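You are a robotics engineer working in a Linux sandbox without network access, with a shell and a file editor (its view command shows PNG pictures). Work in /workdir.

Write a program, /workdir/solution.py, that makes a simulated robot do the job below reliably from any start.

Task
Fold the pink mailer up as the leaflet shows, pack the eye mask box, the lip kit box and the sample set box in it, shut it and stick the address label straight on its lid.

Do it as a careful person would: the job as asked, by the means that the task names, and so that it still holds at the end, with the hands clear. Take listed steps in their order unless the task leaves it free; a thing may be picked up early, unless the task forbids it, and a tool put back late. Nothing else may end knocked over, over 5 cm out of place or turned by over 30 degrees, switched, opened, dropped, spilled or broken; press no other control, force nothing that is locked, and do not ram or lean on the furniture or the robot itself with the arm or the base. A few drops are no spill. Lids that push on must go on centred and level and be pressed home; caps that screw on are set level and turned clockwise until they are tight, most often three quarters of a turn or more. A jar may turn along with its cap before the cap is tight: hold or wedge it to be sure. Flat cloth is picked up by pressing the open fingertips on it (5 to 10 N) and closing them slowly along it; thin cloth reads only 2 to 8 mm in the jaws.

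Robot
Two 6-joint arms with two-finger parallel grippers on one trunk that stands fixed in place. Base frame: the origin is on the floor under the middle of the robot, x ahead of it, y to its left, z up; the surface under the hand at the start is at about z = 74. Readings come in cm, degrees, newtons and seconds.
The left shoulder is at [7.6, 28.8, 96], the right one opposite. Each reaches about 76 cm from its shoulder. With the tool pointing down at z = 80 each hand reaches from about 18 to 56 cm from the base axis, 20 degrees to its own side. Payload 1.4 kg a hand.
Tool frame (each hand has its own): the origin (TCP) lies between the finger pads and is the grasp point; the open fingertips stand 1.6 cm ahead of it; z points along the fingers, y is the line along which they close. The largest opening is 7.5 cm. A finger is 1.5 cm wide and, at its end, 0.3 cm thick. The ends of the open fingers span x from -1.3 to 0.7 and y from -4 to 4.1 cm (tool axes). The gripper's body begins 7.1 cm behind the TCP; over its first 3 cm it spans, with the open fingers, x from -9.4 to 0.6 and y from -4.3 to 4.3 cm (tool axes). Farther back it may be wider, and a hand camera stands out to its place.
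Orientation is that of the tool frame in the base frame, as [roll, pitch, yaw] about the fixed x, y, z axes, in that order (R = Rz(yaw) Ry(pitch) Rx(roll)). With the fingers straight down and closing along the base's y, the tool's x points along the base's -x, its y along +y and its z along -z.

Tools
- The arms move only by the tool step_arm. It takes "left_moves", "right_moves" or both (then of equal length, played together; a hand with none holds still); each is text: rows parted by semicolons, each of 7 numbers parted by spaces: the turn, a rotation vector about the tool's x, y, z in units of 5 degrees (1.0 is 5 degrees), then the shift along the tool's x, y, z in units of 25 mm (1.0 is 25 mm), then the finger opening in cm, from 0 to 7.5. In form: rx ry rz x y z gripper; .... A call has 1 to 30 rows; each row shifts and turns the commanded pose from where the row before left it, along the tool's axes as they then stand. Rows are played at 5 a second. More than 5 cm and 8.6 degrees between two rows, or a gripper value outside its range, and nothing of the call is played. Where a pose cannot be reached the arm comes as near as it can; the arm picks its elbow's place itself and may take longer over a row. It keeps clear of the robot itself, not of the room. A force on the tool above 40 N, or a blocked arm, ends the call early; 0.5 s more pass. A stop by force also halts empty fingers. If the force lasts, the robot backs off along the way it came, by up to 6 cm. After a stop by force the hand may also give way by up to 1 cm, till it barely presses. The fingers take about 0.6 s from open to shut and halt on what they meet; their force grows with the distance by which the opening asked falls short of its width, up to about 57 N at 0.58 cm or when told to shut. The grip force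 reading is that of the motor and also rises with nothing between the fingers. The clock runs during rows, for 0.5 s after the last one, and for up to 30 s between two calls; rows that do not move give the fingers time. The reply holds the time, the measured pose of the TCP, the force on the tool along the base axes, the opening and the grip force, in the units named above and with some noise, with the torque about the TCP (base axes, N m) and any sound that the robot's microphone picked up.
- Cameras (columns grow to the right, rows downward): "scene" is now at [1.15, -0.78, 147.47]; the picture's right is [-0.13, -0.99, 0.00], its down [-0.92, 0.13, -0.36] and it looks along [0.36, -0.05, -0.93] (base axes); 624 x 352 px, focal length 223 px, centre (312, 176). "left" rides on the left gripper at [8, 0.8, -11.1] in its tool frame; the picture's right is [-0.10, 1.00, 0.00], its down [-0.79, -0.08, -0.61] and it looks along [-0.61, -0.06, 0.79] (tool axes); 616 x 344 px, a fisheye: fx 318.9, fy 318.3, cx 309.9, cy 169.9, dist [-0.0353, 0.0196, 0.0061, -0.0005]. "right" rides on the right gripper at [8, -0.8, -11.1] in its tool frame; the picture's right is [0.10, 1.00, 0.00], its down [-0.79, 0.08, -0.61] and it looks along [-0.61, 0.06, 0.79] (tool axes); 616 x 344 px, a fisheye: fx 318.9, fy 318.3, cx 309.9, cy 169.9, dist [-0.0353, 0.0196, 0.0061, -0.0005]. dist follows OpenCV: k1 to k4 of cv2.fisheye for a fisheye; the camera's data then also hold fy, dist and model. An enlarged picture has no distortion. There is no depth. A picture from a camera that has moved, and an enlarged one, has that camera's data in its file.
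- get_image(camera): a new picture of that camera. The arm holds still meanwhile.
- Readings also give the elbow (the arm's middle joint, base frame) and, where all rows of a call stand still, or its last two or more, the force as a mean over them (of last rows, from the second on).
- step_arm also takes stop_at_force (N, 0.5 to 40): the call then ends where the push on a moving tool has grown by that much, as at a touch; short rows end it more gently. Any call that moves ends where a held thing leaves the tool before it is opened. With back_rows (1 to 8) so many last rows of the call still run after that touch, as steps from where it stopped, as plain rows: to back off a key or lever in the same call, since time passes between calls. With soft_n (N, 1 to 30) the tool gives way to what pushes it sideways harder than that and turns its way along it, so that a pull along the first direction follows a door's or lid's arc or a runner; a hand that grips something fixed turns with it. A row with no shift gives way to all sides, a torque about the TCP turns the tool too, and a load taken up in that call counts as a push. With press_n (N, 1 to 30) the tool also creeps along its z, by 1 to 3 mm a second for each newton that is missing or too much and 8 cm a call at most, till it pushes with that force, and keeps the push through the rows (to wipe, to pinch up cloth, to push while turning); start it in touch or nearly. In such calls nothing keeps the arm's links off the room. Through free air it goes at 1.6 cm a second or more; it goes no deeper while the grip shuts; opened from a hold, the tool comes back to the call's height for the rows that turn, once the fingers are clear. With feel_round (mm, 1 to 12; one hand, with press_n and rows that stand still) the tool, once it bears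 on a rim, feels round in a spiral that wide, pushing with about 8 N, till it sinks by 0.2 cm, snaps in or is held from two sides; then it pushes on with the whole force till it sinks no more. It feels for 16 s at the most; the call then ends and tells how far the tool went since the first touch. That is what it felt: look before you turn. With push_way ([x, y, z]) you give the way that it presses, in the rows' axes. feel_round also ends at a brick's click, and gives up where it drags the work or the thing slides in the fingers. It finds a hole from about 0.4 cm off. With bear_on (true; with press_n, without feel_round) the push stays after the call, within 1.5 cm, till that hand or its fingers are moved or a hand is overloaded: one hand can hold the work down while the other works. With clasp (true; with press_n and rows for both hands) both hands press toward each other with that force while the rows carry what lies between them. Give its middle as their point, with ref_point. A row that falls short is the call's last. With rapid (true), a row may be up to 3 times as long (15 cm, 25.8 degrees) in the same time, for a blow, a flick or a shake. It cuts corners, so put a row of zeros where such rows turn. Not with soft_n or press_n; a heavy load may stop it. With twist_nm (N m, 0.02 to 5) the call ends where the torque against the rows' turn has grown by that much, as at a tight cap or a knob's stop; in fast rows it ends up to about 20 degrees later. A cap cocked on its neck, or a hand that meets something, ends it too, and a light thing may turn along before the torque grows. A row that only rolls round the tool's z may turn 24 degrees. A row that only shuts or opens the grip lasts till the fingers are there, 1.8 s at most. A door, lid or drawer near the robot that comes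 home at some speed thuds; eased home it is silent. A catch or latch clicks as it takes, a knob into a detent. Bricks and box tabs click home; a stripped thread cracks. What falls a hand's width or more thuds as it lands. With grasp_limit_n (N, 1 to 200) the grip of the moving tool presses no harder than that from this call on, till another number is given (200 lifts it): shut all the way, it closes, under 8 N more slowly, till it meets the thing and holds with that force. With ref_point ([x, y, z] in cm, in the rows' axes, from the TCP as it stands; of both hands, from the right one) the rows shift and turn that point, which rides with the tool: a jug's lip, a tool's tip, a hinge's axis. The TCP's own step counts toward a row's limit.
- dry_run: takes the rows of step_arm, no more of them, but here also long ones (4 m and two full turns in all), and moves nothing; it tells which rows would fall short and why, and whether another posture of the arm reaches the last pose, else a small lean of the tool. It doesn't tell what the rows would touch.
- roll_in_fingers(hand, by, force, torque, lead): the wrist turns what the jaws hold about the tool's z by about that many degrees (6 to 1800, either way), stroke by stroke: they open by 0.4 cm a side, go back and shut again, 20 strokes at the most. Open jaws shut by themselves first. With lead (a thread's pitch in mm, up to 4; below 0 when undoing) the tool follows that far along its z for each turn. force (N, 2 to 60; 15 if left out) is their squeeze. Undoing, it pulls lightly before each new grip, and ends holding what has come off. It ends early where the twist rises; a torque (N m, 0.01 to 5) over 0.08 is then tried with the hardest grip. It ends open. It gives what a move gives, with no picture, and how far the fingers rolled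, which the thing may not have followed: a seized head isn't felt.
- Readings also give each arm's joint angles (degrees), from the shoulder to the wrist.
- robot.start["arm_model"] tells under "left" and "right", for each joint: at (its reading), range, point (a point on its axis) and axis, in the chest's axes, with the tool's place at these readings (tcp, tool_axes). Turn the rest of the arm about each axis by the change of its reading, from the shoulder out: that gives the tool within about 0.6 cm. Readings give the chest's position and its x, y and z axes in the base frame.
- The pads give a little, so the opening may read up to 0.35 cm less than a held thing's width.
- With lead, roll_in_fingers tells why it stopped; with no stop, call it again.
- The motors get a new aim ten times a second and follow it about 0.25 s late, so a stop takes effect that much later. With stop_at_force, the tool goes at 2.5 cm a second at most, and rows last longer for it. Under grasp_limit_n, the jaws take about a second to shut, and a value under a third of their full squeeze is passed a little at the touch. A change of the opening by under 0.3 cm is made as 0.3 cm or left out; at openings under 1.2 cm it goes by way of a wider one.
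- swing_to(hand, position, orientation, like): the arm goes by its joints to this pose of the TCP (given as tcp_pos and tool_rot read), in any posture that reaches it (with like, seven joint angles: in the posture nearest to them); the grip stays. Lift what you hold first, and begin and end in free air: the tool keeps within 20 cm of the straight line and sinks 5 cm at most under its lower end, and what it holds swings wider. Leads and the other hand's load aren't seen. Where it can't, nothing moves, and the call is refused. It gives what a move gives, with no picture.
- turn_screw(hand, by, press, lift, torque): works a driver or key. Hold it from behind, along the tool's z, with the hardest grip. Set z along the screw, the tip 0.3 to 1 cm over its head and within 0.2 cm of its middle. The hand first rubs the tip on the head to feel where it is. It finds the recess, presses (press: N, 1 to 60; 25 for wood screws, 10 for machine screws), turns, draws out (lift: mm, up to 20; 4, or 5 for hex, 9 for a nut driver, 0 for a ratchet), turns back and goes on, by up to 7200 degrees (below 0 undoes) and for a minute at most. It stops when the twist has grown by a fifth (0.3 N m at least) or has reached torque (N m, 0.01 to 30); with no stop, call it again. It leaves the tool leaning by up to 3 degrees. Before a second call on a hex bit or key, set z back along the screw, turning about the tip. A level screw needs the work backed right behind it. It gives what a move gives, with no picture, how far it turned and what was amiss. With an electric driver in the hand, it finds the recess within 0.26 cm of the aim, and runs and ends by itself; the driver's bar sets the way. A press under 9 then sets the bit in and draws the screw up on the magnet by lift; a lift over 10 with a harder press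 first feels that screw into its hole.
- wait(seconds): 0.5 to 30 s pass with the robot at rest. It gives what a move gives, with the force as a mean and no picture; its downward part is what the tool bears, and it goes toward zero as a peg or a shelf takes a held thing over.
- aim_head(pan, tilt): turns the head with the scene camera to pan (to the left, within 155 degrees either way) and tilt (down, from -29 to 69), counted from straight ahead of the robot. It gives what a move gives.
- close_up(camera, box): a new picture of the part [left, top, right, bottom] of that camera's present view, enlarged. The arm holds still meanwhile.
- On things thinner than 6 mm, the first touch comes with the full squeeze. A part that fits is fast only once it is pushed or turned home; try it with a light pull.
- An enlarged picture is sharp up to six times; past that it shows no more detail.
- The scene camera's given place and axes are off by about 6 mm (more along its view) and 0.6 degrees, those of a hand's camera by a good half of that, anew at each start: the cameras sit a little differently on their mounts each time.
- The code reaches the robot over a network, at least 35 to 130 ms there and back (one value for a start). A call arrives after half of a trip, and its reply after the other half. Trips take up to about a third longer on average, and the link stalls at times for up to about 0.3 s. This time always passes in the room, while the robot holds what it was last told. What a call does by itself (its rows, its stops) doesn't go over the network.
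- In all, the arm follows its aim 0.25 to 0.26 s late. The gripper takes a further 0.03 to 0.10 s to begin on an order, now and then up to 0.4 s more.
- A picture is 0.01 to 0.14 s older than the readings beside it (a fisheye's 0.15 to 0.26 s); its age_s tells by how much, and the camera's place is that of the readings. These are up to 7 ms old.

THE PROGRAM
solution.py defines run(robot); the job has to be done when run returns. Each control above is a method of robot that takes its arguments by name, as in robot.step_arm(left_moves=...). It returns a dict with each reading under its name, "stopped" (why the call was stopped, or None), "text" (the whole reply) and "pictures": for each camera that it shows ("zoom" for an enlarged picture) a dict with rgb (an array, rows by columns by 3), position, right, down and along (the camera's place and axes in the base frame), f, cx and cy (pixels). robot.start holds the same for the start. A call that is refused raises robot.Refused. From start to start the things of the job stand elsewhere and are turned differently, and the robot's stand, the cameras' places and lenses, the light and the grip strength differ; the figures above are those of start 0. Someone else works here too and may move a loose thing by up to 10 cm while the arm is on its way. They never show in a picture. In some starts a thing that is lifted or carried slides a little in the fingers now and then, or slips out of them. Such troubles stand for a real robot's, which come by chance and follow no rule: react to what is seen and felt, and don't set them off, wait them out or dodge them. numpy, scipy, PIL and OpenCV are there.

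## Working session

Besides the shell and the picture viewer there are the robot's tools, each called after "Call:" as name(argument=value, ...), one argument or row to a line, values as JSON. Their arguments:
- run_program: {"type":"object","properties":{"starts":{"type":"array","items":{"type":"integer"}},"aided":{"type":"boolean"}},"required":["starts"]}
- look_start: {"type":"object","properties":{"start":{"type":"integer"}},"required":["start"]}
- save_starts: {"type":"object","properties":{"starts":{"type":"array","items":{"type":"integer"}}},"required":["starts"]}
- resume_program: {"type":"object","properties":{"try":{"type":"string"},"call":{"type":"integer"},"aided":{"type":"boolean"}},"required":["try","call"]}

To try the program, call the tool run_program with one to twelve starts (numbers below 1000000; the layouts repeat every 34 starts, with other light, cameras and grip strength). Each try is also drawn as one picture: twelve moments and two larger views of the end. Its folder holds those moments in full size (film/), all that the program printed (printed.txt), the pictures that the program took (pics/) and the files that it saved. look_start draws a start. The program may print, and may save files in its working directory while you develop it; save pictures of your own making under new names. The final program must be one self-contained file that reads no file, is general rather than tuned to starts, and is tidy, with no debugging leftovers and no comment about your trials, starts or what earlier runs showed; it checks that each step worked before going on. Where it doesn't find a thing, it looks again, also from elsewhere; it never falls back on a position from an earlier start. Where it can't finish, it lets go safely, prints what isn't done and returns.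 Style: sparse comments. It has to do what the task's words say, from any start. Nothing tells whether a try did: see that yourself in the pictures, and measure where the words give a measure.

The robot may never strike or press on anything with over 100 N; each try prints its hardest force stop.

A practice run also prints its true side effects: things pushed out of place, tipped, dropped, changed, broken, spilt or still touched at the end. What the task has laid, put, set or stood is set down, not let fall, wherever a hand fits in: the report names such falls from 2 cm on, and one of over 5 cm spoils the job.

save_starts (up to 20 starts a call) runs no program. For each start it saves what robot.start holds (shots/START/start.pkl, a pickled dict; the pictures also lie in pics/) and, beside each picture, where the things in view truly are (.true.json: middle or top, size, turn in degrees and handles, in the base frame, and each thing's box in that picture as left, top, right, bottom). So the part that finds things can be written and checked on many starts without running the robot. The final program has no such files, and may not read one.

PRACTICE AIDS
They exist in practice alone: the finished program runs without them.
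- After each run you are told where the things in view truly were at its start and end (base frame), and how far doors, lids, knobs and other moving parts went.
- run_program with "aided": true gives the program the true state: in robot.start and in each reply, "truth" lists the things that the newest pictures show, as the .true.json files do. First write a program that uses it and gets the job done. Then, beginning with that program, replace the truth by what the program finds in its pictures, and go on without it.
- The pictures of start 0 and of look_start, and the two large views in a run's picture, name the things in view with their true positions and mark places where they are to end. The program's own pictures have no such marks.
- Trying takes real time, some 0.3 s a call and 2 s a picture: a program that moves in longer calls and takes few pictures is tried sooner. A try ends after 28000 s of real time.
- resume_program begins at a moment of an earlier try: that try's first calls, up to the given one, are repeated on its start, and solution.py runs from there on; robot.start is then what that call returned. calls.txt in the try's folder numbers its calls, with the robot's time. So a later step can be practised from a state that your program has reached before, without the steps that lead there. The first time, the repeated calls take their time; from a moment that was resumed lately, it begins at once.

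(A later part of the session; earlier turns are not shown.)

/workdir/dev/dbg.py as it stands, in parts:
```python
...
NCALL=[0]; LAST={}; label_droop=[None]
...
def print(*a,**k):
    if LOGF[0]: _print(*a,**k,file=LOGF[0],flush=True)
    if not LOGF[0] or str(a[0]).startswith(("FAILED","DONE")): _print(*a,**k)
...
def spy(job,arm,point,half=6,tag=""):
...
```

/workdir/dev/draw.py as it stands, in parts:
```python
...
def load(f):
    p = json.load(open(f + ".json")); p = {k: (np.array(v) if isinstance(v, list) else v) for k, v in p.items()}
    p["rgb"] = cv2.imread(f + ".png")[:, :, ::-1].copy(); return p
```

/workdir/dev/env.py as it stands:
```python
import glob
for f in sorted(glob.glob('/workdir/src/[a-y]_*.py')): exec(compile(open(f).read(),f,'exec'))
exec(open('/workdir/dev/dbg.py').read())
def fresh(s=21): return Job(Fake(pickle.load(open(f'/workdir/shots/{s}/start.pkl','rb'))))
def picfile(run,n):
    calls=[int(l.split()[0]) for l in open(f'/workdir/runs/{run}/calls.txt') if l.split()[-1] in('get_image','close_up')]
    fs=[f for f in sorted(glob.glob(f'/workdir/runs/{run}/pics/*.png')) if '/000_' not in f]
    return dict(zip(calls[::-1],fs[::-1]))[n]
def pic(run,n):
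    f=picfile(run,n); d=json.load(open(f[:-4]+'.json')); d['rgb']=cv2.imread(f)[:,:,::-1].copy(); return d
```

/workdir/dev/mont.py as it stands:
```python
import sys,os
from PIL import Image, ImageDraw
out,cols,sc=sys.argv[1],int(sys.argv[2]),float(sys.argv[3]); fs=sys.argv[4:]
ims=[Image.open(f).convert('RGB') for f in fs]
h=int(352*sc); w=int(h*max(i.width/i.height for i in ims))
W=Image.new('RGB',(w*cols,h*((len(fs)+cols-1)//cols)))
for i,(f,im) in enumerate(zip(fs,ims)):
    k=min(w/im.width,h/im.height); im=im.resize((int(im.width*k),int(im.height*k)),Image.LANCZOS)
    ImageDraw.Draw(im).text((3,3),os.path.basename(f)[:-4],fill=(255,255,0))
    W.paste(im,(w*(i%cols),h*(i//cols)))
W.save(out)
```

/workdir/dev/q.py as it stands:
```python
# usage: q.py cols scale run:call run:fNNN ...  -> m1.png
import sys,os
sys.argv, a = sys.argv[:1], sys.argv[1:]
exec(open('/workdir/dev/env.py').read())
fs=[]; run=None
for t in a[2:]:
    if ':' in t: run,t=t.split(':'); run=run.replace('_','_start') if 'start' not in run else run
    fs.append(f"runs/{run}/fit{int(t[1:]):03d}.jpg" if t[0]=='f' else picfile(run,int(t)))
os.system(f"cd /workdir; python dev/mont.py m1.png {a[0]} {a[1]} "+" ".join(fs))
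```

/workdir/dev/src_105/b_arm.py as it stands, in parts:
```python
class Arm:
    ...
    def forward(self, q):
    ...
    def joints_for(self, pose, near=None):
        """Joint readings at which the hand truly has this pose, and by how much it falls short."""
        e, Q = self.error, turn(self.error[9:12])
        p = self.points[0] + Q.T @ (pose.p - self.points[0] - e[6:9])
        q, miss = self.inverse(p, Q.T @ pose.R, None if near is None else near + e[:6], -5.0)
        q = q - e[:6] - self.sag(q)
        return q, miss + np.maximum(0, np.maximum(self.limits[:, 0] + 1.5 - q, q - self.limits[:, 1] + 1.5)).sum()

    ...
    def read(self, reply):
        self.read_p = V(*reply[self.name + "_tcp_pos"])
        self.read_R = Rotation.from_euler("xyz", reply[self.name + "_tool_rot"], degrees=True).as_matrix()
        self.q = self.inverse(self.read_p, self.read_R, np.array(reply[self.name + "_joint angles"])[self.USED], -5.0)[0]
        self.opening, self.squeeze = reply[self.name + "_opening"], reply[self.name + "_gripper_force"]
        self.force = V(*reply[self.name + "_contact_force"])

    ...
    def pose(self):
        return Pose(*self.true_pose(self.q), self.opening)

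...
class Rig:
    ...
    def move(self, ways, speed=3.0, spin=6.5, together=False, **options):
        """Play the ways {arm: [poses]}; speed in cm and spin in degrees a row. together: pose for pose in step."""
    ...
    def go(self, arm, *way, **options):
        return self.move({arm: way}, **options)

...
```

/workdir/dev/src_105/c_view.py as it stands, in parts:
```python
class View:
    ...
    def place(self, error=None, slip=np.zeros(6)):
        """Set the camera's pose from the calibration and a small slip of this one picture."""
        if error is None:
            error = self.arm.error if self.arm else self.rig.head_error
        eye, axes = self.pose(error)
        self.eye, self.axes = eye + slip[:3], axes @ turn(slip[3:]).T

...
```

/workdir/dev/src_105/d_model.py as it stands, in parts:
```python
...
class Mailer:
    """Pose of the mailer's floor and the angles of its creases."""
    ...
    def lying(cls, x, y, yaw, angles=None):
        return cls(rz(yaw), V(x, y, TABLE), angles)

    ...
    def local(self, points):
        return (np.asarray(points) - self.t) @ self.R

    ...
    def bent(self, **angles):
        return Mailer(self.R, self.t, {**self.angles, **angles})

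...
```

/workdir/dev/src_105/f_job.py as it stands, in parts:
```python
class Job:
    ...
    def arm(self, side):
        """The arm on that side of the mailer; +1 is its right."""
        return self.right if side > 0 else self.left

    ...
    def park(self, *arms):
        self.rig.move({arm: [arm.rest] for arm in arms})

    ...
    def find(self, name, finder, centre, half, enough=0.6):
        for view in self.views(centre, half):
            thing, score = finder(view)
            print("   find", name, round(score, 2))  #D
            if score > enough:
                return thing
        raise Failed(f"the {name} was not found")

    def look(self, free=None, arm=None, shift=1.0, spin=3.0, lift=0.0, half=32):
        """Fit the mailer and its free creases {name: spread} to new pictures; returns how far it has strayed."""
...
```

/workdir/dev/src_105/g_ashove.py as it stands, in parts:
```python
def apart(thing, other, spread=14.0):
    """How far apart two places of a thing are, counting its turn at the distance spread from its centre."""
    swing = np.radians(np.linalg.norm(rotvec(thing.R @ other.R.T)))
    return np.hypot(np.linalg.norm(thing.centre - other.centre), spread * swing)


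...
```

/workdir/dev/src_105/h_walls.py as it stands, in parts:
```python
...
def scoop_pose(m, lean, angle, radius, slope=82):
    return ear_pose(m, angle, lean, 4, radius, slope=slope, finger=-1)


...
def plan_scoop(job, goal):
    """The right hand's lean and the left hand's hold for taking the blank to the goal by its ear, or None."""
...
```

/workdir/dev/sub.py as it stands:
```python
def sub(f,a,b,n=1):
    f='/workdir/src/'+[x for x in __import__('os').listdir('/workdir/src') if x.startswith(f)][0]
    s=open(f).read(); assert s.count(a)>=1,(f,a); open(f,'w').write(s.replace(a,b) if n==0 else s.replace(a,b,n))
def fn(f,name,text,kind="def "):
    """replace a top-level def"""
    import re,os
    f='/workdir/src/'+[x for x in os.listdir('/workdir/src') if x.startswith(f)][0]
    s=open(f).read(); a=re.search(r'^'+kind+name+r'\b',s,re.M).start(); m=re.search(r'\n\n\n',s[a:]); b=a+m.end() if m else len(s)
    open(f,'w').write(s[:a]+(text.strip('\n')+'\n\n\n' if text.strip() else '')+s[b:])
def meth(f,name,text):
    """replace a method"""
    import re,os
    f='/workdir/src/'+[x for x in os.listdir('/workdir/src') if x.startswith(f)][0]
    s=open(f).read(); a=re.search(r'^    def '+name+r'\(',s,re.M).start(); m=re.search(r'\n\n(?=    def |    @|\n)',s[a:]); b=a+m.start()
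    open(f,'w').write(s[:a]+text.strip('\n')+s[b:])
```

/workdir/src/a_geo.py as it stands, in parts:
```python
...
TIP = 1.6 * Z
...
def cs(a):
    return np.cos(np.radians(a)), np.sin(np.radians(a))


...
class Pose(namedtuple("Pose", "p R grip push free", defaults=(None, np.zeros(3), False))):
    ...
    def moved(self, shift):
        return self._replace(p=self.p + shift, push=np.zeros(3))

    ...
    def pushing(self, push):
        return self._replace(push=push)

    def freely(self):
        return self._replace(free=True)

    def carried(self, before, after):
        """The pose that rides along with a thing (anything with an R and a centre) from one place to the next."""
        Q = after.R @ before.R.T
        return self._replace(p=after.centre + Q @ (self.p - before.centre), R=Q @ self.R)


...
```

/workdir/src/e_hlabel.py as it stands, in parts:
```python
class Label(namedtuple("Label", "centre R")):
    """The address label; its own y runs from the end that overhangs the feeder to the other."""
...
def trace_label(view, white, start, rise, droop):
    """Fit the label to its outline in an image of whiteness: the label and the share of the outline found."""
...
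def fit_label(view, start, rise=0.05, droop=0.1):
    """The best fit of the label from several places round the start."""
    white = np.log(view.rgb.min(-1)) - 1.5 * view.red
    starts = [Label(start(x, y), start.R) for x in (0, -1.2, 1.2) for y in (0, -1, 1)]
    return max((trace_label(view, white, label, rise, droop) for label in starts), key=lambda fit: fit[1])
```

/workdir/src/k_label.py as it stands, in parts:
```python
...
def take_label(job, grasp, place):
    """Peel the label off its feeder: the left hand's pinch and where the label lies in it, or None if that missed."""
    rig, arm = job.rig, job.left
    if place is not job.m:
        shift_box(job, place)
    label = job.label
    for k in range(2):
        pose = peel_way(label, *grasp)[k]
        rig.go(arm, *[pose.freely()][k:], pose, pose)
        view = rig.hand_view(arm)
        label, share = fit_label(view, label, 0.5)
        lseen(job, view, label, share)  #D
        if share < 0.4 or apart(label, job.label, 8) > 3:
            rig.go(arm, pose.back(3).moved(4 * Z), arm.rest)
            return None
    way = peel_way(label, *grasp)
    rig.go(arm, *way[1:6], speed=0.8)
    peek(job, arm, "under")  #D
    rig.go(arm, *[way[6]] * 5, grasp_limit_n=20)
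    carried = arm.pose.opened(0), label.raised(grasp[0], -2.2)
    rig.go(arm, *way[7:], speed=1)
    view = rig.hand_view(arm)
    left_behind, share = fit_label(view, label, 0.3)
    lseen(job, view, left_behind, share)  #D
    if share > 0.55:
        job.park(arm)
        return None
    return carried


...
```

View /workdir/m1.png

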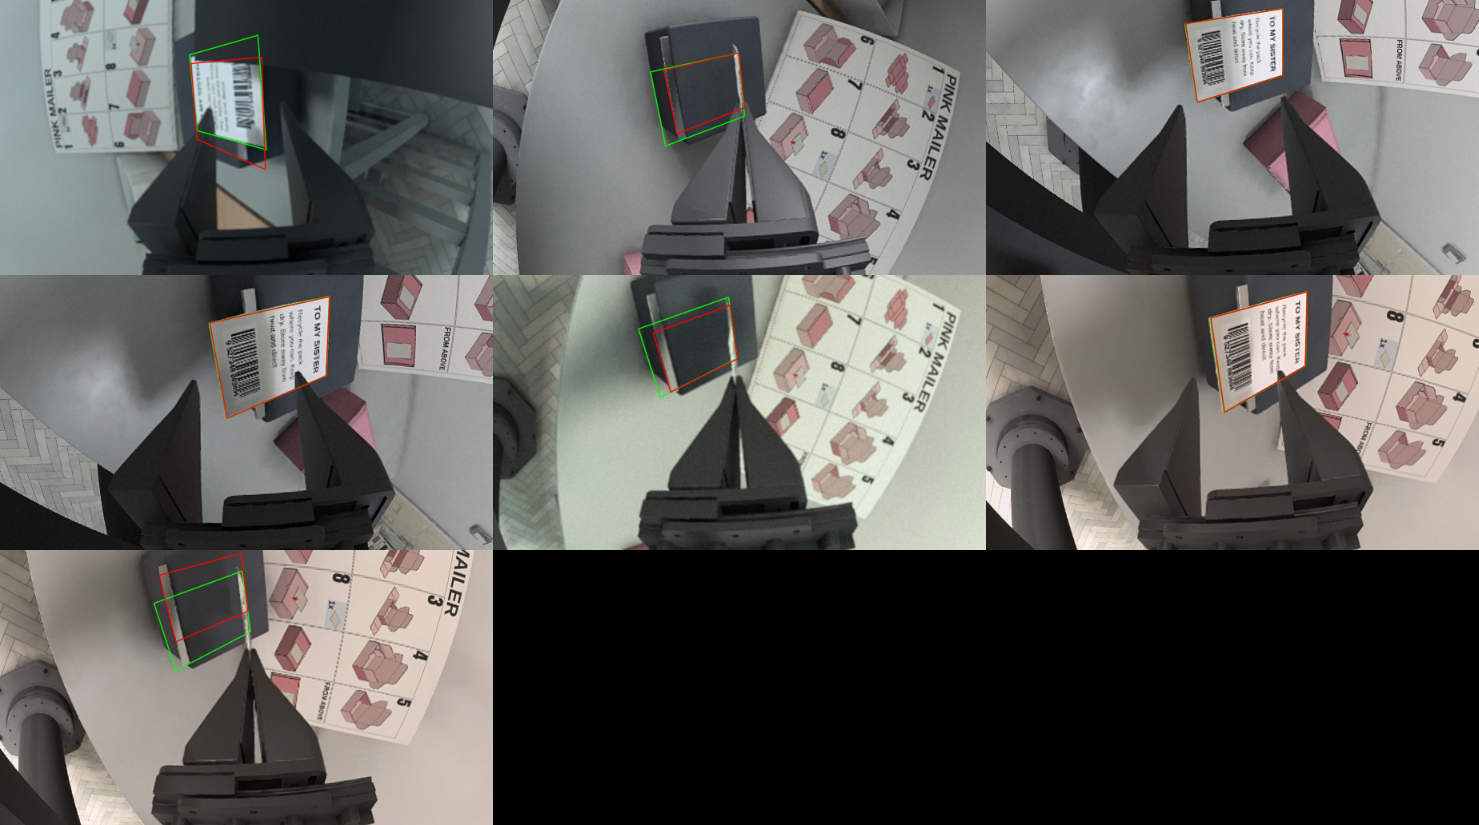

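```bash
cd /workdir && cat > /tmp/ed.py <<'P'
exec(open('/workdir/dev/sub.py').read())
sub('e_h','''    starts = [Label(start(x, y), start.R) for x in (0, -1.2, 1.2) for y in (0, -1, 1)]
    return max((trace_label(view, white, label, rise, droop) for label in starts), key=lambda fit: fit[1])''','''    fits = [trace_label(view, white, Label(start(x, y), start.R), rise, droop) for x in (0, -1.2, 1.2) for y in (0, -1, 1)]
    return max(fits, key=lambda fit: fit[1] - 0.07 * apart(fit[0], start, 8))''')
sub('k_l','    if share > 0.55:\n','    if share > 0.5 and apart(left_behind, label, 8) < 1.5:\n')
P
python /tmp/ed.py; for s in 113 114 116 118 122; do echo == $s; sed -n '/STEP fetch/,/STEP crease/p' runs/108_start$s/log.txt | grep -vE "STEP|SAVED" | cut -c1-150; done
```

```text
== 113
   LOOK 53 (31.9,8.8,-102) moved [-0.  0.] -0 share 0.77/209 err [-0.01  0.26] 0 z0.0 tilt0  | 
   LOOK 57 (31.9,8.8,-102) moved [0. 0.] 0 share 0.69/219 err [0.01 0.26] 0 z0.0 tilt0 earBR=0/0 | 
   PEEK 61 lifted M=([31.9,8.6,74.1],-102.0,0)
   scooped 0 0.0
   LOOK 69 (31.9,8.8,-102) moved [-0.  0.] -0 share 0.76/208 err [-0.01  0.17] 0 z0.0 tilt0 earBR=4 | 
   LOOK 73 (31.9,8.8,-101) moved [0. 0.] 0 share 0.73/231 err [0.   0.18] 1 z0.0 tilt0 earBR=2/0 | 
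   PEEK 77 lifted M=([31.9,8.6,74.1],-102.0,0) earBR=4.3
   scooped 0 0.0
   LOOK 85 (31.9,9.6,-100) moved [-0.   0.8] 1 share 0.77/211 err [-0.03  0.16] 1 z0.1 tilt0 earBR=11 | 
   LOOK 89 (31.9,9.6,-100) moved [0. 0.] 0 share 0.73/232 err [-0.01  0.17] 1 z0.1 tilt0 earBR=4/4 | 
   PEEK 93 lifted M=([31.9,9.4,74.1],-100.0,0) earBR=72.9
   scooped 0 0.21
   LOOK 100 (36.0,1.1,-113) moved [-0.   0.1] 0 share 0.71/169 err [0.1  0.34] 0 z0.1 tilt0  | 
== 114
   LOOK 44 (37.6,5.2,-127) moved [-0. -0.] -0 share 0.84/232 err [-0.99 -0.34] -0 z0.0 tilt0  | 
   LOOK 48 (37.6,5.1,-127) moved [-0. -0.] 0 share 0.63/201 err [-0.99 -0.35] -0 z0.0 tilt0 earBR=0/0 | 
   PEEK 52 lifted M=([38.6,5.5,74.1],-127.0,0)
   NOTE 55 stopped in row 5 (right hand): the force on the tool passed its limit at 40 N (the readings are from after the stop); the commanded pose is
   scooped 0 0.0
   LOOK 63 (37.7,5.2,-127) moved [0.1 0.1] 0 share 0.86/237 err [-1.01 -0.29] -0 z0.1 tilt0 earBR=7/0 | 
   LOOK 67 (37.7,5.2,-127) moved [-0. -0.] 0 share 0.61/201 err [-1.02 -0.29] 0 z0.1 tilt0 earBR=4/0 | 
   PEEK 71 lifted M=([38.7,5.6,74.1],-126.0,0)
   NOTE 74 stopped in row 5 (right hand): the force on the tool passed its limit at 40 N (the readings are from after the stop); the commanded pose is
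   scooped 0 0.0
   LOOK 82 (37.8,5.3,-127) moved [0.1 0.1] 0 share 0.88/243 err [-1.02 -0.32] -1 z0.1 tilt0 earBR=9/-0 | 
   LOOK 86 (37.8,5.2,-127) moved [-0. -0.] 0 share 0.62/206 err [-1.03 -0.36] -1 z0.1 tilt0 earBR=2/-0 | 
   PEEK 90 lifted M=([38.8,5.6,74.1],-126.0,0) earBR=51.0
   scooped 0 0.23
   LOOK 97 (36.2,1.1,-114) moved [0.2 0.1] -1 share 0.76/172 err [-1.01 -0.32] -1 z0.1 tilt0  | 
== 116
   LOOK 45 (35.6,5.4,-109) moved [-0. -0.] 0 share 0.81/221 err [-0.56 -0.27] -0 z0.0 tilt0  | 
   LOOK 49 (35.6,5.4,-109) moved [-0.  0.] -0 share 0.72/238 err [-0.58 -0.27] -0 z0.0 tilt0 earBR=0/0 | 
   PEEK 53 lifted M=([36.2,5.8,74.1],-109.0,0) earBR=4.2
   scooped 0 0.0
   LOOK 61 (35.7,6.3,-107) moved [0.1 0.9] 2 share 0.83/228 err [-0.58 -0.26] -0 z0.1 tilt0 earBR=11 | 
   LOOK 65 (35.7,6.3,-107) moved [-0.  -0.1] 0 share 0.71/238 err [-0.62 -0.31] -0 z0.1 tilt0 earBR=7/4 | 
   PEEK 69 lifted M=([36.3,6.7,74.1],-107.0,0) earBR=71.0
   scooped 0 0.2
   LOOK 76 (36.2,1.1,-113) moved [0.2 0.1] -0 share 0.72/164 err [-0.52 -0.18] 1 z0.1 tilt0  | 
== 118
   LOOK 51 (37.5,1.1,-109) moved [ 0. -0.] 0 share 0.84/228 err [-0.97 -0.65] -1 z0.0 tilt0  | 
   LOOK 55 (37.5,1.1,-109) moved [-0. -0.] -0 share 0.65/217 err [-0.98 -0.7 ] -1 z0.0 tilt0 earBR=0/0 | 
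   PEEK 59 lifted M=([38.4,1.8,74.1],-108.0,0) earBR=26.4
   NOTE 62 stopped in row 4 (right hand): the force on the tool passed its limit at 40 N (the readings are from after the stop); the commanded pose is
   scooped 0 0.21
   LOOK 67 (36.3,1.3,-113) moved [0.3 0.3] -0 share 0.69/160 err [-0.87 -0.57] -1 z0.1 tilt0  | 
== 122
   LOOK 44 (40.5,9.3,-104) moved [-0. -0.] 0 share 0.87/238 err [-0.79 -0.26] -0 z0.0 tilt0  | 
   LOOK 48 (40.5,9.3,-104) moved [ 0. -0.] 0 share 0.71/252 err [-0.77 -0.26] 0 z0.0 tilt0 earBR=1/0 | 
   PEEK 52 lifted M=([41.3,9.7,74.1],-104.0,0)
   scooped 0 0.0
   LOOK 60 (40.5,9.4,-104) moved [-0.  0.] 0 share 0.87/239 err [-0.78 -0.33] 0 z0.0 tilt0 earBR=4 | 
   LOOK 64 (40.5,9.4,-104) moved [ 0. -0.] 0 share 0.72/255 err [-0.76 -0.33] 0 z0.0 tilt0 earBR=2/0 | 
   PEEK 68 lifted M=([41.3,9.7,74.1],-104.0,0) earBR=10.4
   scooped 0 0.21
   LOOK 75 (36.0,1.4,-113) moved [-0.   0.4] 0 share 0.80/183 err [-0.74 -0.25] 0 z0.1 tilt0  | 
```

```bash
cd /workdir && python - <<'P'
import glob,re
o=[]
for f in sorted(glob.glob('runs/09[05]_*/log.txt')+glob.glob('runs/10[578]_*/log.txt')):
    t=open(f).read(); a=t.find('STEP fetch'); b=t.find('STEP crease')
    if a<0: continue
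    L=[ (re.search(r'earBR=(\S+)',l) or [0,'0'])[1].split('.')[0] for l in t[a:b].split('\n') if 'lifted' in l]
    o.append(f.split('/')[1].replace('start','')+':'+','.join(L))
print(' '.join(o))
P
python dev/q.py 3 0.85 108_113:61 77 93 108_114:52 90 108_122:52 108_116:53 108_118:59 108_122:68
```

```text
090_10:8 090_11:0,0,7 090_12:52 090_13:48 090_14:10 090_15:48 090_16:52 090_17:46 090_18:53 090_19:54 090_3:7,84 090_5:49 095_0:54 095_20:66 095_23:46 095_28:53 095_29:60 095_31:53 095_32:55 095_33:52 095_37:60 095_39:51 095_45:55 095_46:62 105_21:16 105_22:48 105_24:0,51 105_25:10 105_26:51 105_27:68 105_30:0,48 105_50:55 105_62:55 105_63:0,72 105_65:55 105_71:55 107_106:51 107_108:10 108_112:68 108_113:0,4,72 108_114:0,0,51 108_115:46 108_116:4,71 108_117:46 108_118:26 108_119:45 108_120:52 108_121:58 108_122:0,10 108_123:42
```

View /workdir/m1.png

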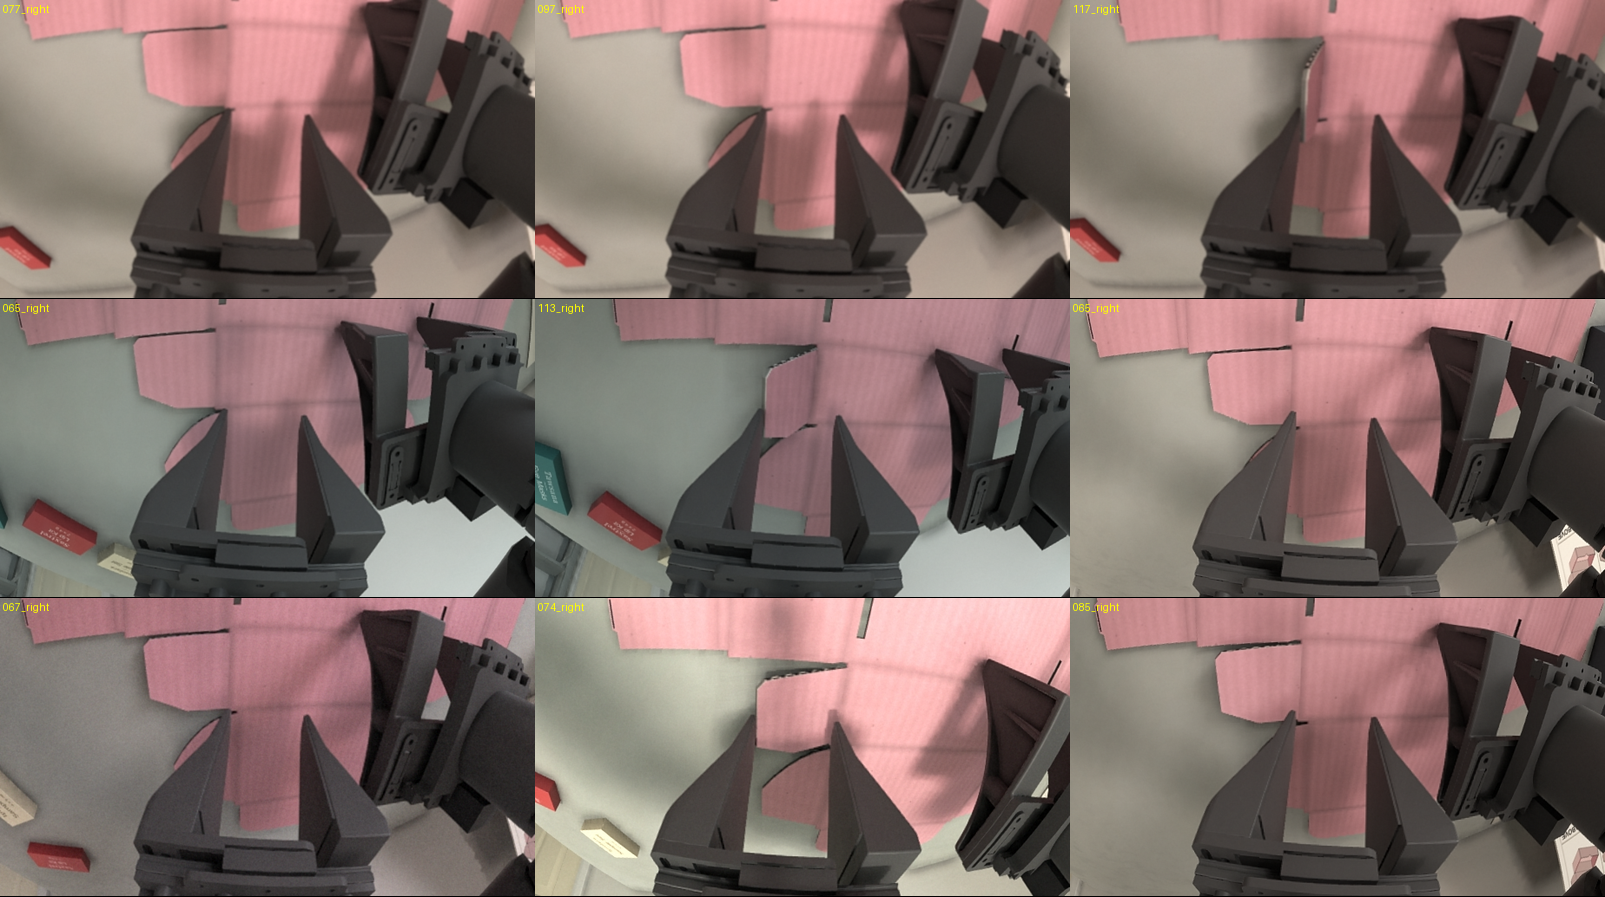

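```bash
cd /workdir; cat dev/ex.sh; cat > /tmp/t6.py <<'P'
import sys; sys.path.insert(0,'dev')
from env import *
for f in sorted(glob.glob('runs/10[578]_*/log.txt')):
    t=open(f).read(); s=t[t.find('STEP fetch'):t.find('STEP crease')]; job,_=load(f[:-7]+'clear_cartons.pkl',None)
    i=s.find('lifted'); x,y,yaw=map(float,re.findall(r'LOOK \d+ \((.*?)\)',s[:i])[-1].split(',')); lean=float(re.search(r'scooped (\S+)',s)[1])
    m=Mailer.lying(x,y,yaw); arm=job.right
    q=arm.joints_for(scoop_pose(m,lean,0,5.44))[0]; q2=arm.joints_for(scoop_pose(m,lean,3,7,48))[0]; q3=arm.joints_for(scoop_pose(m,lean,15,3.2,48))[0]
    p,R,pts,ax=arm.forward(q); J=np.cross(ax,p+R@TIP-pts)/100; C=m.R.T@(J.T@np.diag(np.radians(1/arm.STIFFNESS))@J*100)@m.R
    L=[ (re.search(r'earBR=(\S+)',l) or [0,'0'])[1].split('.')[0] for l in s.split('\n') if 'lifted' in l]
    print(f[5:8]+f[14:-8].rjust(4),(x,y,yaw),lean,q.round()[[1,2,3,4]],q2[2].round(),q3[2].round(),'Cuu,uz,zz',C[0,0].round(2),C[0,2].round(2),C[2,2].round(2),','.join(L),'STOP'*('40 N' in s))
P
python /tmp/t6.py
```

```text
#!/bin/bash
# usage: ex.sh RUNDIR checkpoint  (body of experiment in dev/e.py: def exp(job))
cd /workdir; cat src/[a-y]_*.py dev/dbg.py dev/e.py > solution.py
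cat >> solution.py <<P

def run(robot):
    LOGF[0]=open("log.txt","w"); job=restore(robot,"/workdir/runs/$1/$2.pkl")
    try: exp(job)
    except Exception: print("FAILED",traceback.format_exc()[-600:])
    save(job,"end")
P
python -c "
exec(open('dev/env.py').read()); print('resume $1 call',load('runs/$1/$2.pkl',None)[1])"
105  21 (39.7, -7.7, -92.0) 0.0 [56. 73. 48. 81.] 73.0 76.0 Cuu,uz,zz 0.58 -0.09 0.29 16 
105  22 (34.5, 2.3, -106.0) 0.0 [ 42. 101.  31.  81.] 123.0 120.0 Cuu,uz,zz 0.62 -0.19 0.24 48 
105  24 (33.9, 8.3, -119.0) 0.0 [ 36. 111.  23.  83.] 145.0 139.0 Cuu,uz,zz 0.78 -0.27 0.26 0,51 STOP
105  25 (37.5, 11.6, -114.0) 0.0 [50. 86. 40. 83.] 124.0 116.0 Cuu,uz,zz 0.74 -0.22 0.3 10 
105  26 (38.4, -3.6, -104.0) 0.0 [47. 92. 35. 81.] 106.0 106.0 Cuu,uz,zz 0.58 -0.16 0.26 51 
105  27 (37.8, 15.4, -99.0) 0.0 [66. 54. 54. 82.] 96.0 89.0 Cuu,uz,zz 0.69 -0.22 0.39 68 
105  30 (39.5, 2.4, -101.0) 0.0 [53. 78. 43. 82.] 100.0 98.0 Cuu,uz,zz 0.63 -0.17 0.31 0,48 
105  50 (37.1, 1.4, -109.0) 0.0 [43. 99. 29. 83.] 122.0 119.0 Cuu,uz,zz 0.65 -0.22 0.27 55 
105  62 (32.6, -7.7, -128.0) 8.0 [ 30. 127.  25.  79.] 145.0 143.0 Cuu,uz,zz 0.6 -0.11 0.15 55 
105  63 (28.8, 21.7, -103.0) 0.0 [56. 74. 48. 86.] 118.0 109.0 Cuu,uz,zz 0.78 -0.21 0.33 0,72 
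105  65 (32.8, -7.1, -84.0) 0.0 [48. 90. 42. 80.] 86.0 89.0 Cuu,uz,zz 0.52 -0.07 0.23 55 
105  71 (26.6, -0.2, -111.0) 8.0 [ 32. 121.  28.  80.] 140.0 138.0 Cuu,uz,zz 0.62 -0.1 0.15 55 
107 106 (36.1, -5.3, -91.0) 0.0 [50. 86. 41. 78.] 89.0 91.0 Cuu,uz,zz 0.54 -0.12 0.27 51 
107 108 (22.9, 6.1, -94.0) 0.0 [ 35. 114.  23.  82.] 135.0 132.0 Cuu,uz,zz 0.63 -0.19 0.21 10 
108 112 (34.1, 19.3, -99.0) 0.0 [65. 55. 55. 85.] 101.0 94.0 Cuu,uz,zz 0.73 -0.21 0.37 68 
108 113 (31.9, 8.8, -102.0) 0.0 [45. 94. 36. 84.] 123.0 118.0 Cuu,uz,zz 0.68 -0.17 0.25 0,4,72 
108 114 (37.6, 5.1, -127.0) 0.0 [ 36. 112.  23.  84.] 147.0 140.0 Cuu,uz,zz 0.8 -0.27 0.25 0,0,51 STOP
108 115 (41.0, 2.0, -95.0) 0.0 [63. 59. 56. 83.] 80.0 78.0 Cuu,uz,zz 0.62 -0.11 0.32 46 
108 116 (35.6, 5.4, -109.0) 0.0 [44. 97. 32. 85.] 125.0 120.0 Cuu,uz,zz 0.7 -0.2 0.25 4,71 
108 117 (35.1, 5.5, -76.0) 0.0 [72. 43. 64. 81.] 54.0 55.0 Cuu,uz,zz 0.62 -0.09 0.35 46 
108 118 (37.5, 1.1, -109.0) 0.0 [43. 98. 29. 83.] 121.0 118.0 Cuu,uz,zz 0.65 -0.22 0.27 26 STOP
108 119 (43.8, 3.4, -87.0) -8.0 [71. 43. 59. 85.] 63.0 63.0 Cuu,uz,zz 0.67 -0.11 0.38 45 
108 120 (34.7, -5.0, -96.0) 0.0 [46. 94. 40. 82.] 101.0 102.0 Cuu,uz,zz 0.54 -0.1 0.22 52 
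108 121 (41.1, 10.2, -98.0) 0.0 [69. 48. 57. 81.] 86.0 81.0 Cuu,uz,zz 0.66 -0.19 0.4 58 
108 122 (40.5, 9.3, -104.0) 0.0 [59. 67. 46. 84.] 101.0 96.0 Cuu,uz,zz 0.69 -0.21 0.36 0,10 
108 123 (39.8, -7.5, -91.0) 0.0 [57. 71. 49. 81.] 71.0 74.0 Cuu,uz,zz 0.58 -0.09 0.29 42 
```

```bash
cd /workdir && cat > dev/e.py <<'P'


def exp(job):
    rig, arm, left, goal = job.rig, job.right, job.left, job.place(36, 1, -113).bent(earBR=42)
    job.park(job.left, arm); job.look(half=42)
    lean, hold = plan_scoop(job, goal); planned = job.m
    over = scoop_pose(planned, lean, 0, 7)
    rig.go(left, hold.moved(8 * Z).freely(), hold.moved(3 * Z))
    rig.go(arm, over.moved(6 * Z).freely(), over.moved(3 * Z), over.moved(3 * Z))
    job.look(dict(earBR=2), arm)
    m, hold = job.m, hold.carried(planned, job.m); inward = -m.R[:, 0]
    def tip(*place): return scoop_pose(m, lean, *place)
    def say(tag, look=False):
        R = m.R.T @ arm.pose.R
        print("   S", NCALL[0], tag, "tip", m.local(arm.tip(-1)), "goal", m.local(arm.goal.p + arm.goal.R @ (TIP - 2 * Y)), "tilt", np.degrees(np.arcsin(R[:2, 2])), "roll", np.degrees(np.arcsin(R[1, 1])).round(1), "F", arm.force @ m.R)
        if look: spy(job, arm, m(14.4, 8.8, 0.3), 2.5)
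    rig.move({left: [hold.moved(Z), hold, hold.pushing(-16 * Z)], arm: [tip(0, 7).moved(1.3 * Z)]}, speed=0.7)
    down, edge = tip(-0.5, 6.44), tip(-0.5, 5.44)
    rig.go(arm, down, down.pushing(-4 * Z), speed=0.7); say("down", True)
    rig.go(arm, edge.pushing(-3 * Z), speed=0.7); say("edge")
    rig.go(arm, edge.pushing(6 * inward - 2.5 * Z), speed=0.7); say("push", True)
    for part in ((4, 8), (12, 16), (20, 24, 28), range(32, 57, 4)):
        rig.go(arm, *[tip(a, 5.44).pushing(6 * (cs(a / 2)[0] * inward - cs(a / 2)[1] * Z)) for a in part]); say(part[-1], True)
P
dev/ex.sh 108_start114 clear_cartons
```

```text
resume 108_start114 call 42
```

Call:
resume_program(
  try="108_start114",
  call=42,
  aided=true,
)

```text
start 114: the program ran to its end; ended at 98 s after 26 calls; force stops 0; side effects: parcel is still touched; picture: runs/109_start114/film.png
truly, at the start (base frame, cm): pink mailer middle [38.6, 5.5, 74.1], turned -127.0 degrees; eye mask box middle [31.8, -35.0, 74.8], turned -57.0 degrees; pink mailer inside top [38.9, 5.2, 74.3], turned -127.0 degrees; lip kit box middle [45.5, -26.2, 74.8], turned 126.0 degrees; sample set box middle [32.3, -23.3, 74.8], turned -89.0 degrees; address label middle [23.8, 45.1, 81.5], turned -78.0 degrees; pink mailer front wall middle [31.4, 10.9, 74.1], turned to 0.0 degrees (shut 90.0, open 0.0); pink mailer left front ear middle [38.4, 20.1, 74.1], turned to -0.0 degrees (shut 90.0, open 0.0); pink mailer right front ear middle [24.5, 1.6, 74.1], turned to -0.0 degrees (shut 90.0, open 0.0); pink mailer left outer wall middle [46.1, 15.5, 74.1], turned to -0.0 degrees (shut 90.0, open 0.0); pink mailer right outer wall middle [31.1, -4.5, 74.1], turned to -0.0 degrees (shut 90.0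, open 0.0); pink mailer left wall top middle [48.2, 18.3, 74.1], turned to 0.0 degrees (shut 90.0, open 0.0); pink mailer back wall middle [45.8, 0.0, 74.1], turned to -0.0 degrees (shut 90.0, open 0.0); pink mailer right inner wall middle [26.9, -10.0, 74.1], turned to 0.0 degrees (shut 90.0, open 0.0); pink mailer right wall top middle [29.0, -7.3, 74.1], turned to 0.0 degrees (shut 90.0, open 0.0); pink mailer right back ear middle [38.7, -9.2, 74.1], turned to 0.0 degrees (shut 90.0, open 0.0)
truly, at the end (base frame, cm): pink mailer middle [38.7, 5.6, 74.1], turned -127.0 degrees; eye mask box middle [31.8, -35.0, 74.8], turned -57.0 degrees; pink mailer inside top [39.0, 5.4, 74.3], turned -127.0 degrees; lip kit box middle [42.0, -31.9, 74.8], turned 180.0 degrees; sample set box middle [52.3, -32.1, 74.8], turned -179.0 degrees; address label middle [23.8, 45.1, 81.5], turned -78.0 degrees; pink mailer back wall middle [46.0, 0.2, 74.1], turned to 0.0 degrees (shut 90.0, open 0.0); pink mailer right back ear middle [38.9, -9.0, 74.4], turned to 5.8 degrees (shut 90.0, open 0.0); pink mailer left back ear middle [52.7, 9.6, 74.2], turned to 0.0 degrees (shut 90.0, open 0.0); pink mailer left outer wall middle [46.1, 15.7, 74.2], turned to 0.0 degrees (shut 90.0, open 0.0); pink mailer right lid wing middle [46.9, -13.6, 74.2], turned to -0.0 degrees (shut 90.0, open 0.0); pink mailer right outer wall middle [31.2, -4.4, 74.2], turned to 0.0 degrees (shut 90.0, open 0.0); pink mailer lid middle [53.1, -5.1, 74.2], turned to 0.0 degrees (shut 90.0, open 0.0); pink mailer left wall top middle [48.2, 18.5, 74.2], turned to -0.0 degrees (shut 90.0, open 0.0); pink mailer front wall middle [31.4, 11.0, 74.2], turned to 0.0 degrees (shut 90.0, open 0.0); pink mailer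 right wall top middle [29.2, -7.2, 74.2], turned to -0.0 degrees (shut 90.0, open 0.0)
truly, parts that move: pink mailer front wall turns from 90 (shut) to 0 (open) degrees: 0 at the start, 0 to 0 on the way, 0 at the end; pink mailer left front ear turns from 90 (shut) to 0 (open) degrees: -0 at the start, -0 to -0 on the way, -0 at the end; pink mailer right front ear turns from 90 (shut) to 0 (open) degrees: -0 at the start, -0 to -0 on the way, -0 at the end; pink mailer left outer wall turns from 90 (shut) to 0 (open) degrees: -0 at the start, -0 to -0 on the way, 0 at the end; pink mailer right outer wall turns from 90 (shut) to 0 (open) degrees: -0 at the start, -0 to -0 on the way, 0 at the end; pink mailer left wall top turns from 90 (shut) to 0 (open) degrees: 0 at the start, 0 to 0 on the way, -0 at the end; pink mailer back wall turns from 90 (shut) to 0 (open) degrees: -0 at the start, -0 to -0 on the way, 0 at the end; pink mailer right inner wall turns from 90 (shut) to 0 (open) degrees: 0 at the start, 0 to 0 on the way, -0 at the end
```

```bash
cd /workdir && grep -E "  S |SPY" runs/109_start114/log.txt | cut -c1-260 | head -60; ls runs/109_start114; cat dev/e.py
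```

```text
   S 50 down tip [15.67  8.69  0.16] goal [15.44  8.79  0.09] tilt [-7.54  0.02] roll -0.2 F [-0.18  1.71  7.21]
   SPY 52  tip [-3.65  4.79  0.18] goal [-4.    4.99  0.29] open 7.18 M=([38.6,5.5,74.1],-127.0,0)
   S 53 edge tip [15.65  8.63  0.17] goal [14.44  8.79  0.09] tilt [-5.83 -0.23] roll 0.0 F [ 1.73 -0.47  5.9 ]
   S 54 push tip [13.91  8.94  0.4 ] goal [14.44  8.79  0.1 ] tilt [-9.29  0.37] roll 0.0 F [ 6.26 -1.15 -0.41]
   SPY 56  tip [-3.66  4.79  0.19] goal [-4.    4.99  0.29] open 7.18 M=([38.7,5.6,74.1],-127.0,0)
   S 57 8 tip [13.87  8.97  0.53] goal [14.38  8.79  0.9 ] tilt [-9.29  0.37] roll 0.0 F [ 3.69  1.92 -1.4 ]
   SPY 59  tip [-3.68  4.77  0.17] goal [-4.    4.99  0.29] open 7.18 M=([38.7,5.6,74.1],-127.0,0)
   S 60 16 tip [13.86  8.94  1.25] goal [14.23  8.79  1.64] tilt [-8.68  0.25] roll -0.1 F [ 4.42  0.46 -1.1 ]
   SPY 62  tip [-3.68  4.77  0.17] goal [-4.    4.99  0.29] open 7.18 M=([38.7,5.6,74.1],-127.0,0) earBR=8.4
   S 63 28 tip [13.64  8.95  2.2 ] goal [13.8   8.79  2.7 ] tilt [-8.36  0.49] roll 0.1 F [ 4.69  1.42 -1.4 ]
   SPY 65  tip [-3.69  4.76  0.17] goal [-4.    4.99  0.29] open 7.18 M=([38.7,5.6,74.1],-127.0,0) earBR=18.6
   S 66 56 tip [8.85 9.73 4.79] goal [12.04  8.79  4.65] tilt [-14.52   2.39] roll -0.3 F [ 2.48 -1.13  0.49]
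   SPY 68  tip [-3.68  4.77  0.17] goal [-4.    4.99  0.29] open 7.18 M=([38.7,5.6,74.1],-127.0,0) earBR=5.8
calls.txt
end.pkl
film
film.png
fit044.jpg
fit048.jpg
fit052.jpg
fit056.jpg
fit059.jpg
fit062.jpg
fit065.jpg
fit068.jpg
log.txt
pics
printed.txt
solution.py


def exp(job):
    rig, arm, left, goal = job.rig, job.right, job.left, job.place(36, 1, -113).bent(earBR=42)
    job.park(job.left, arm); job.look(half=42)
    lean, hold = plan_scoop(job, goal); planned = job.m
    over = scoop_pose(planned, lean, 0, 7)
    rig.go(left, hold.moved(8 * Z).freely(), hold.moved(3 * Z))
    rig.go(arm, over.moved(6 * Z).freely(), over.moved(3 * Z), over.moved(3 * Z))
    job.look(dict(earBR=2), arm)
    m, hold = job.m, hold.carried(planned, job.m); inward = -m.R[:, 0]
    def tip(*place): return scoop_pose(m, lean, *place)
    def say(tag, look=False):
        R = m.R.T @ arm.pose.R
        print("   S", NCALL[0], tag, "tip", m.local(arm.tip(-1)), "goal", m.local(arm.goal.p + arm.goal.R @ (TIP - 2 * Y)), "tilt", np.degrees(np.arcsin(R[:2, 2])), "roll", np.degrees(np.arcsin(R[1, 1])).round(1), "F", arm.force @ m.R)
        if look: spy(job, arm, m(14.4, 8.8, 0.3), 2.5)
    rig.move({left: [hold.moved(Z), hold, hold.pushing(-16 * Z)], arm: [tip(0, 7).moved(1.3 * Z)]}, speed=0.7)
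    down, edge = tip(-0.5, 6.44), tip(-0.5, 5.44)
    rig.go(arm, down, down.pushing(-4 * Z), speed=0.7); say("down", True)
    rig.go(arm, edge.pushing(-3 * Z), speed=0.7); say("edge")
    rig.go(arm, edge.pushing(6 * inward - 2.5 * Z), speed=0.7); say("push", True)
    for part in ((4, 8), (12, 16), (20, 24, 28), range(32, 57, 4)):
        rig.go(arm, *[tip(a, 5.44).pushing(6 * (cs(a / 2)[0] * inward - cs(a / 2)[1] * Z)) for a in part]); say(part[-1], True)
```

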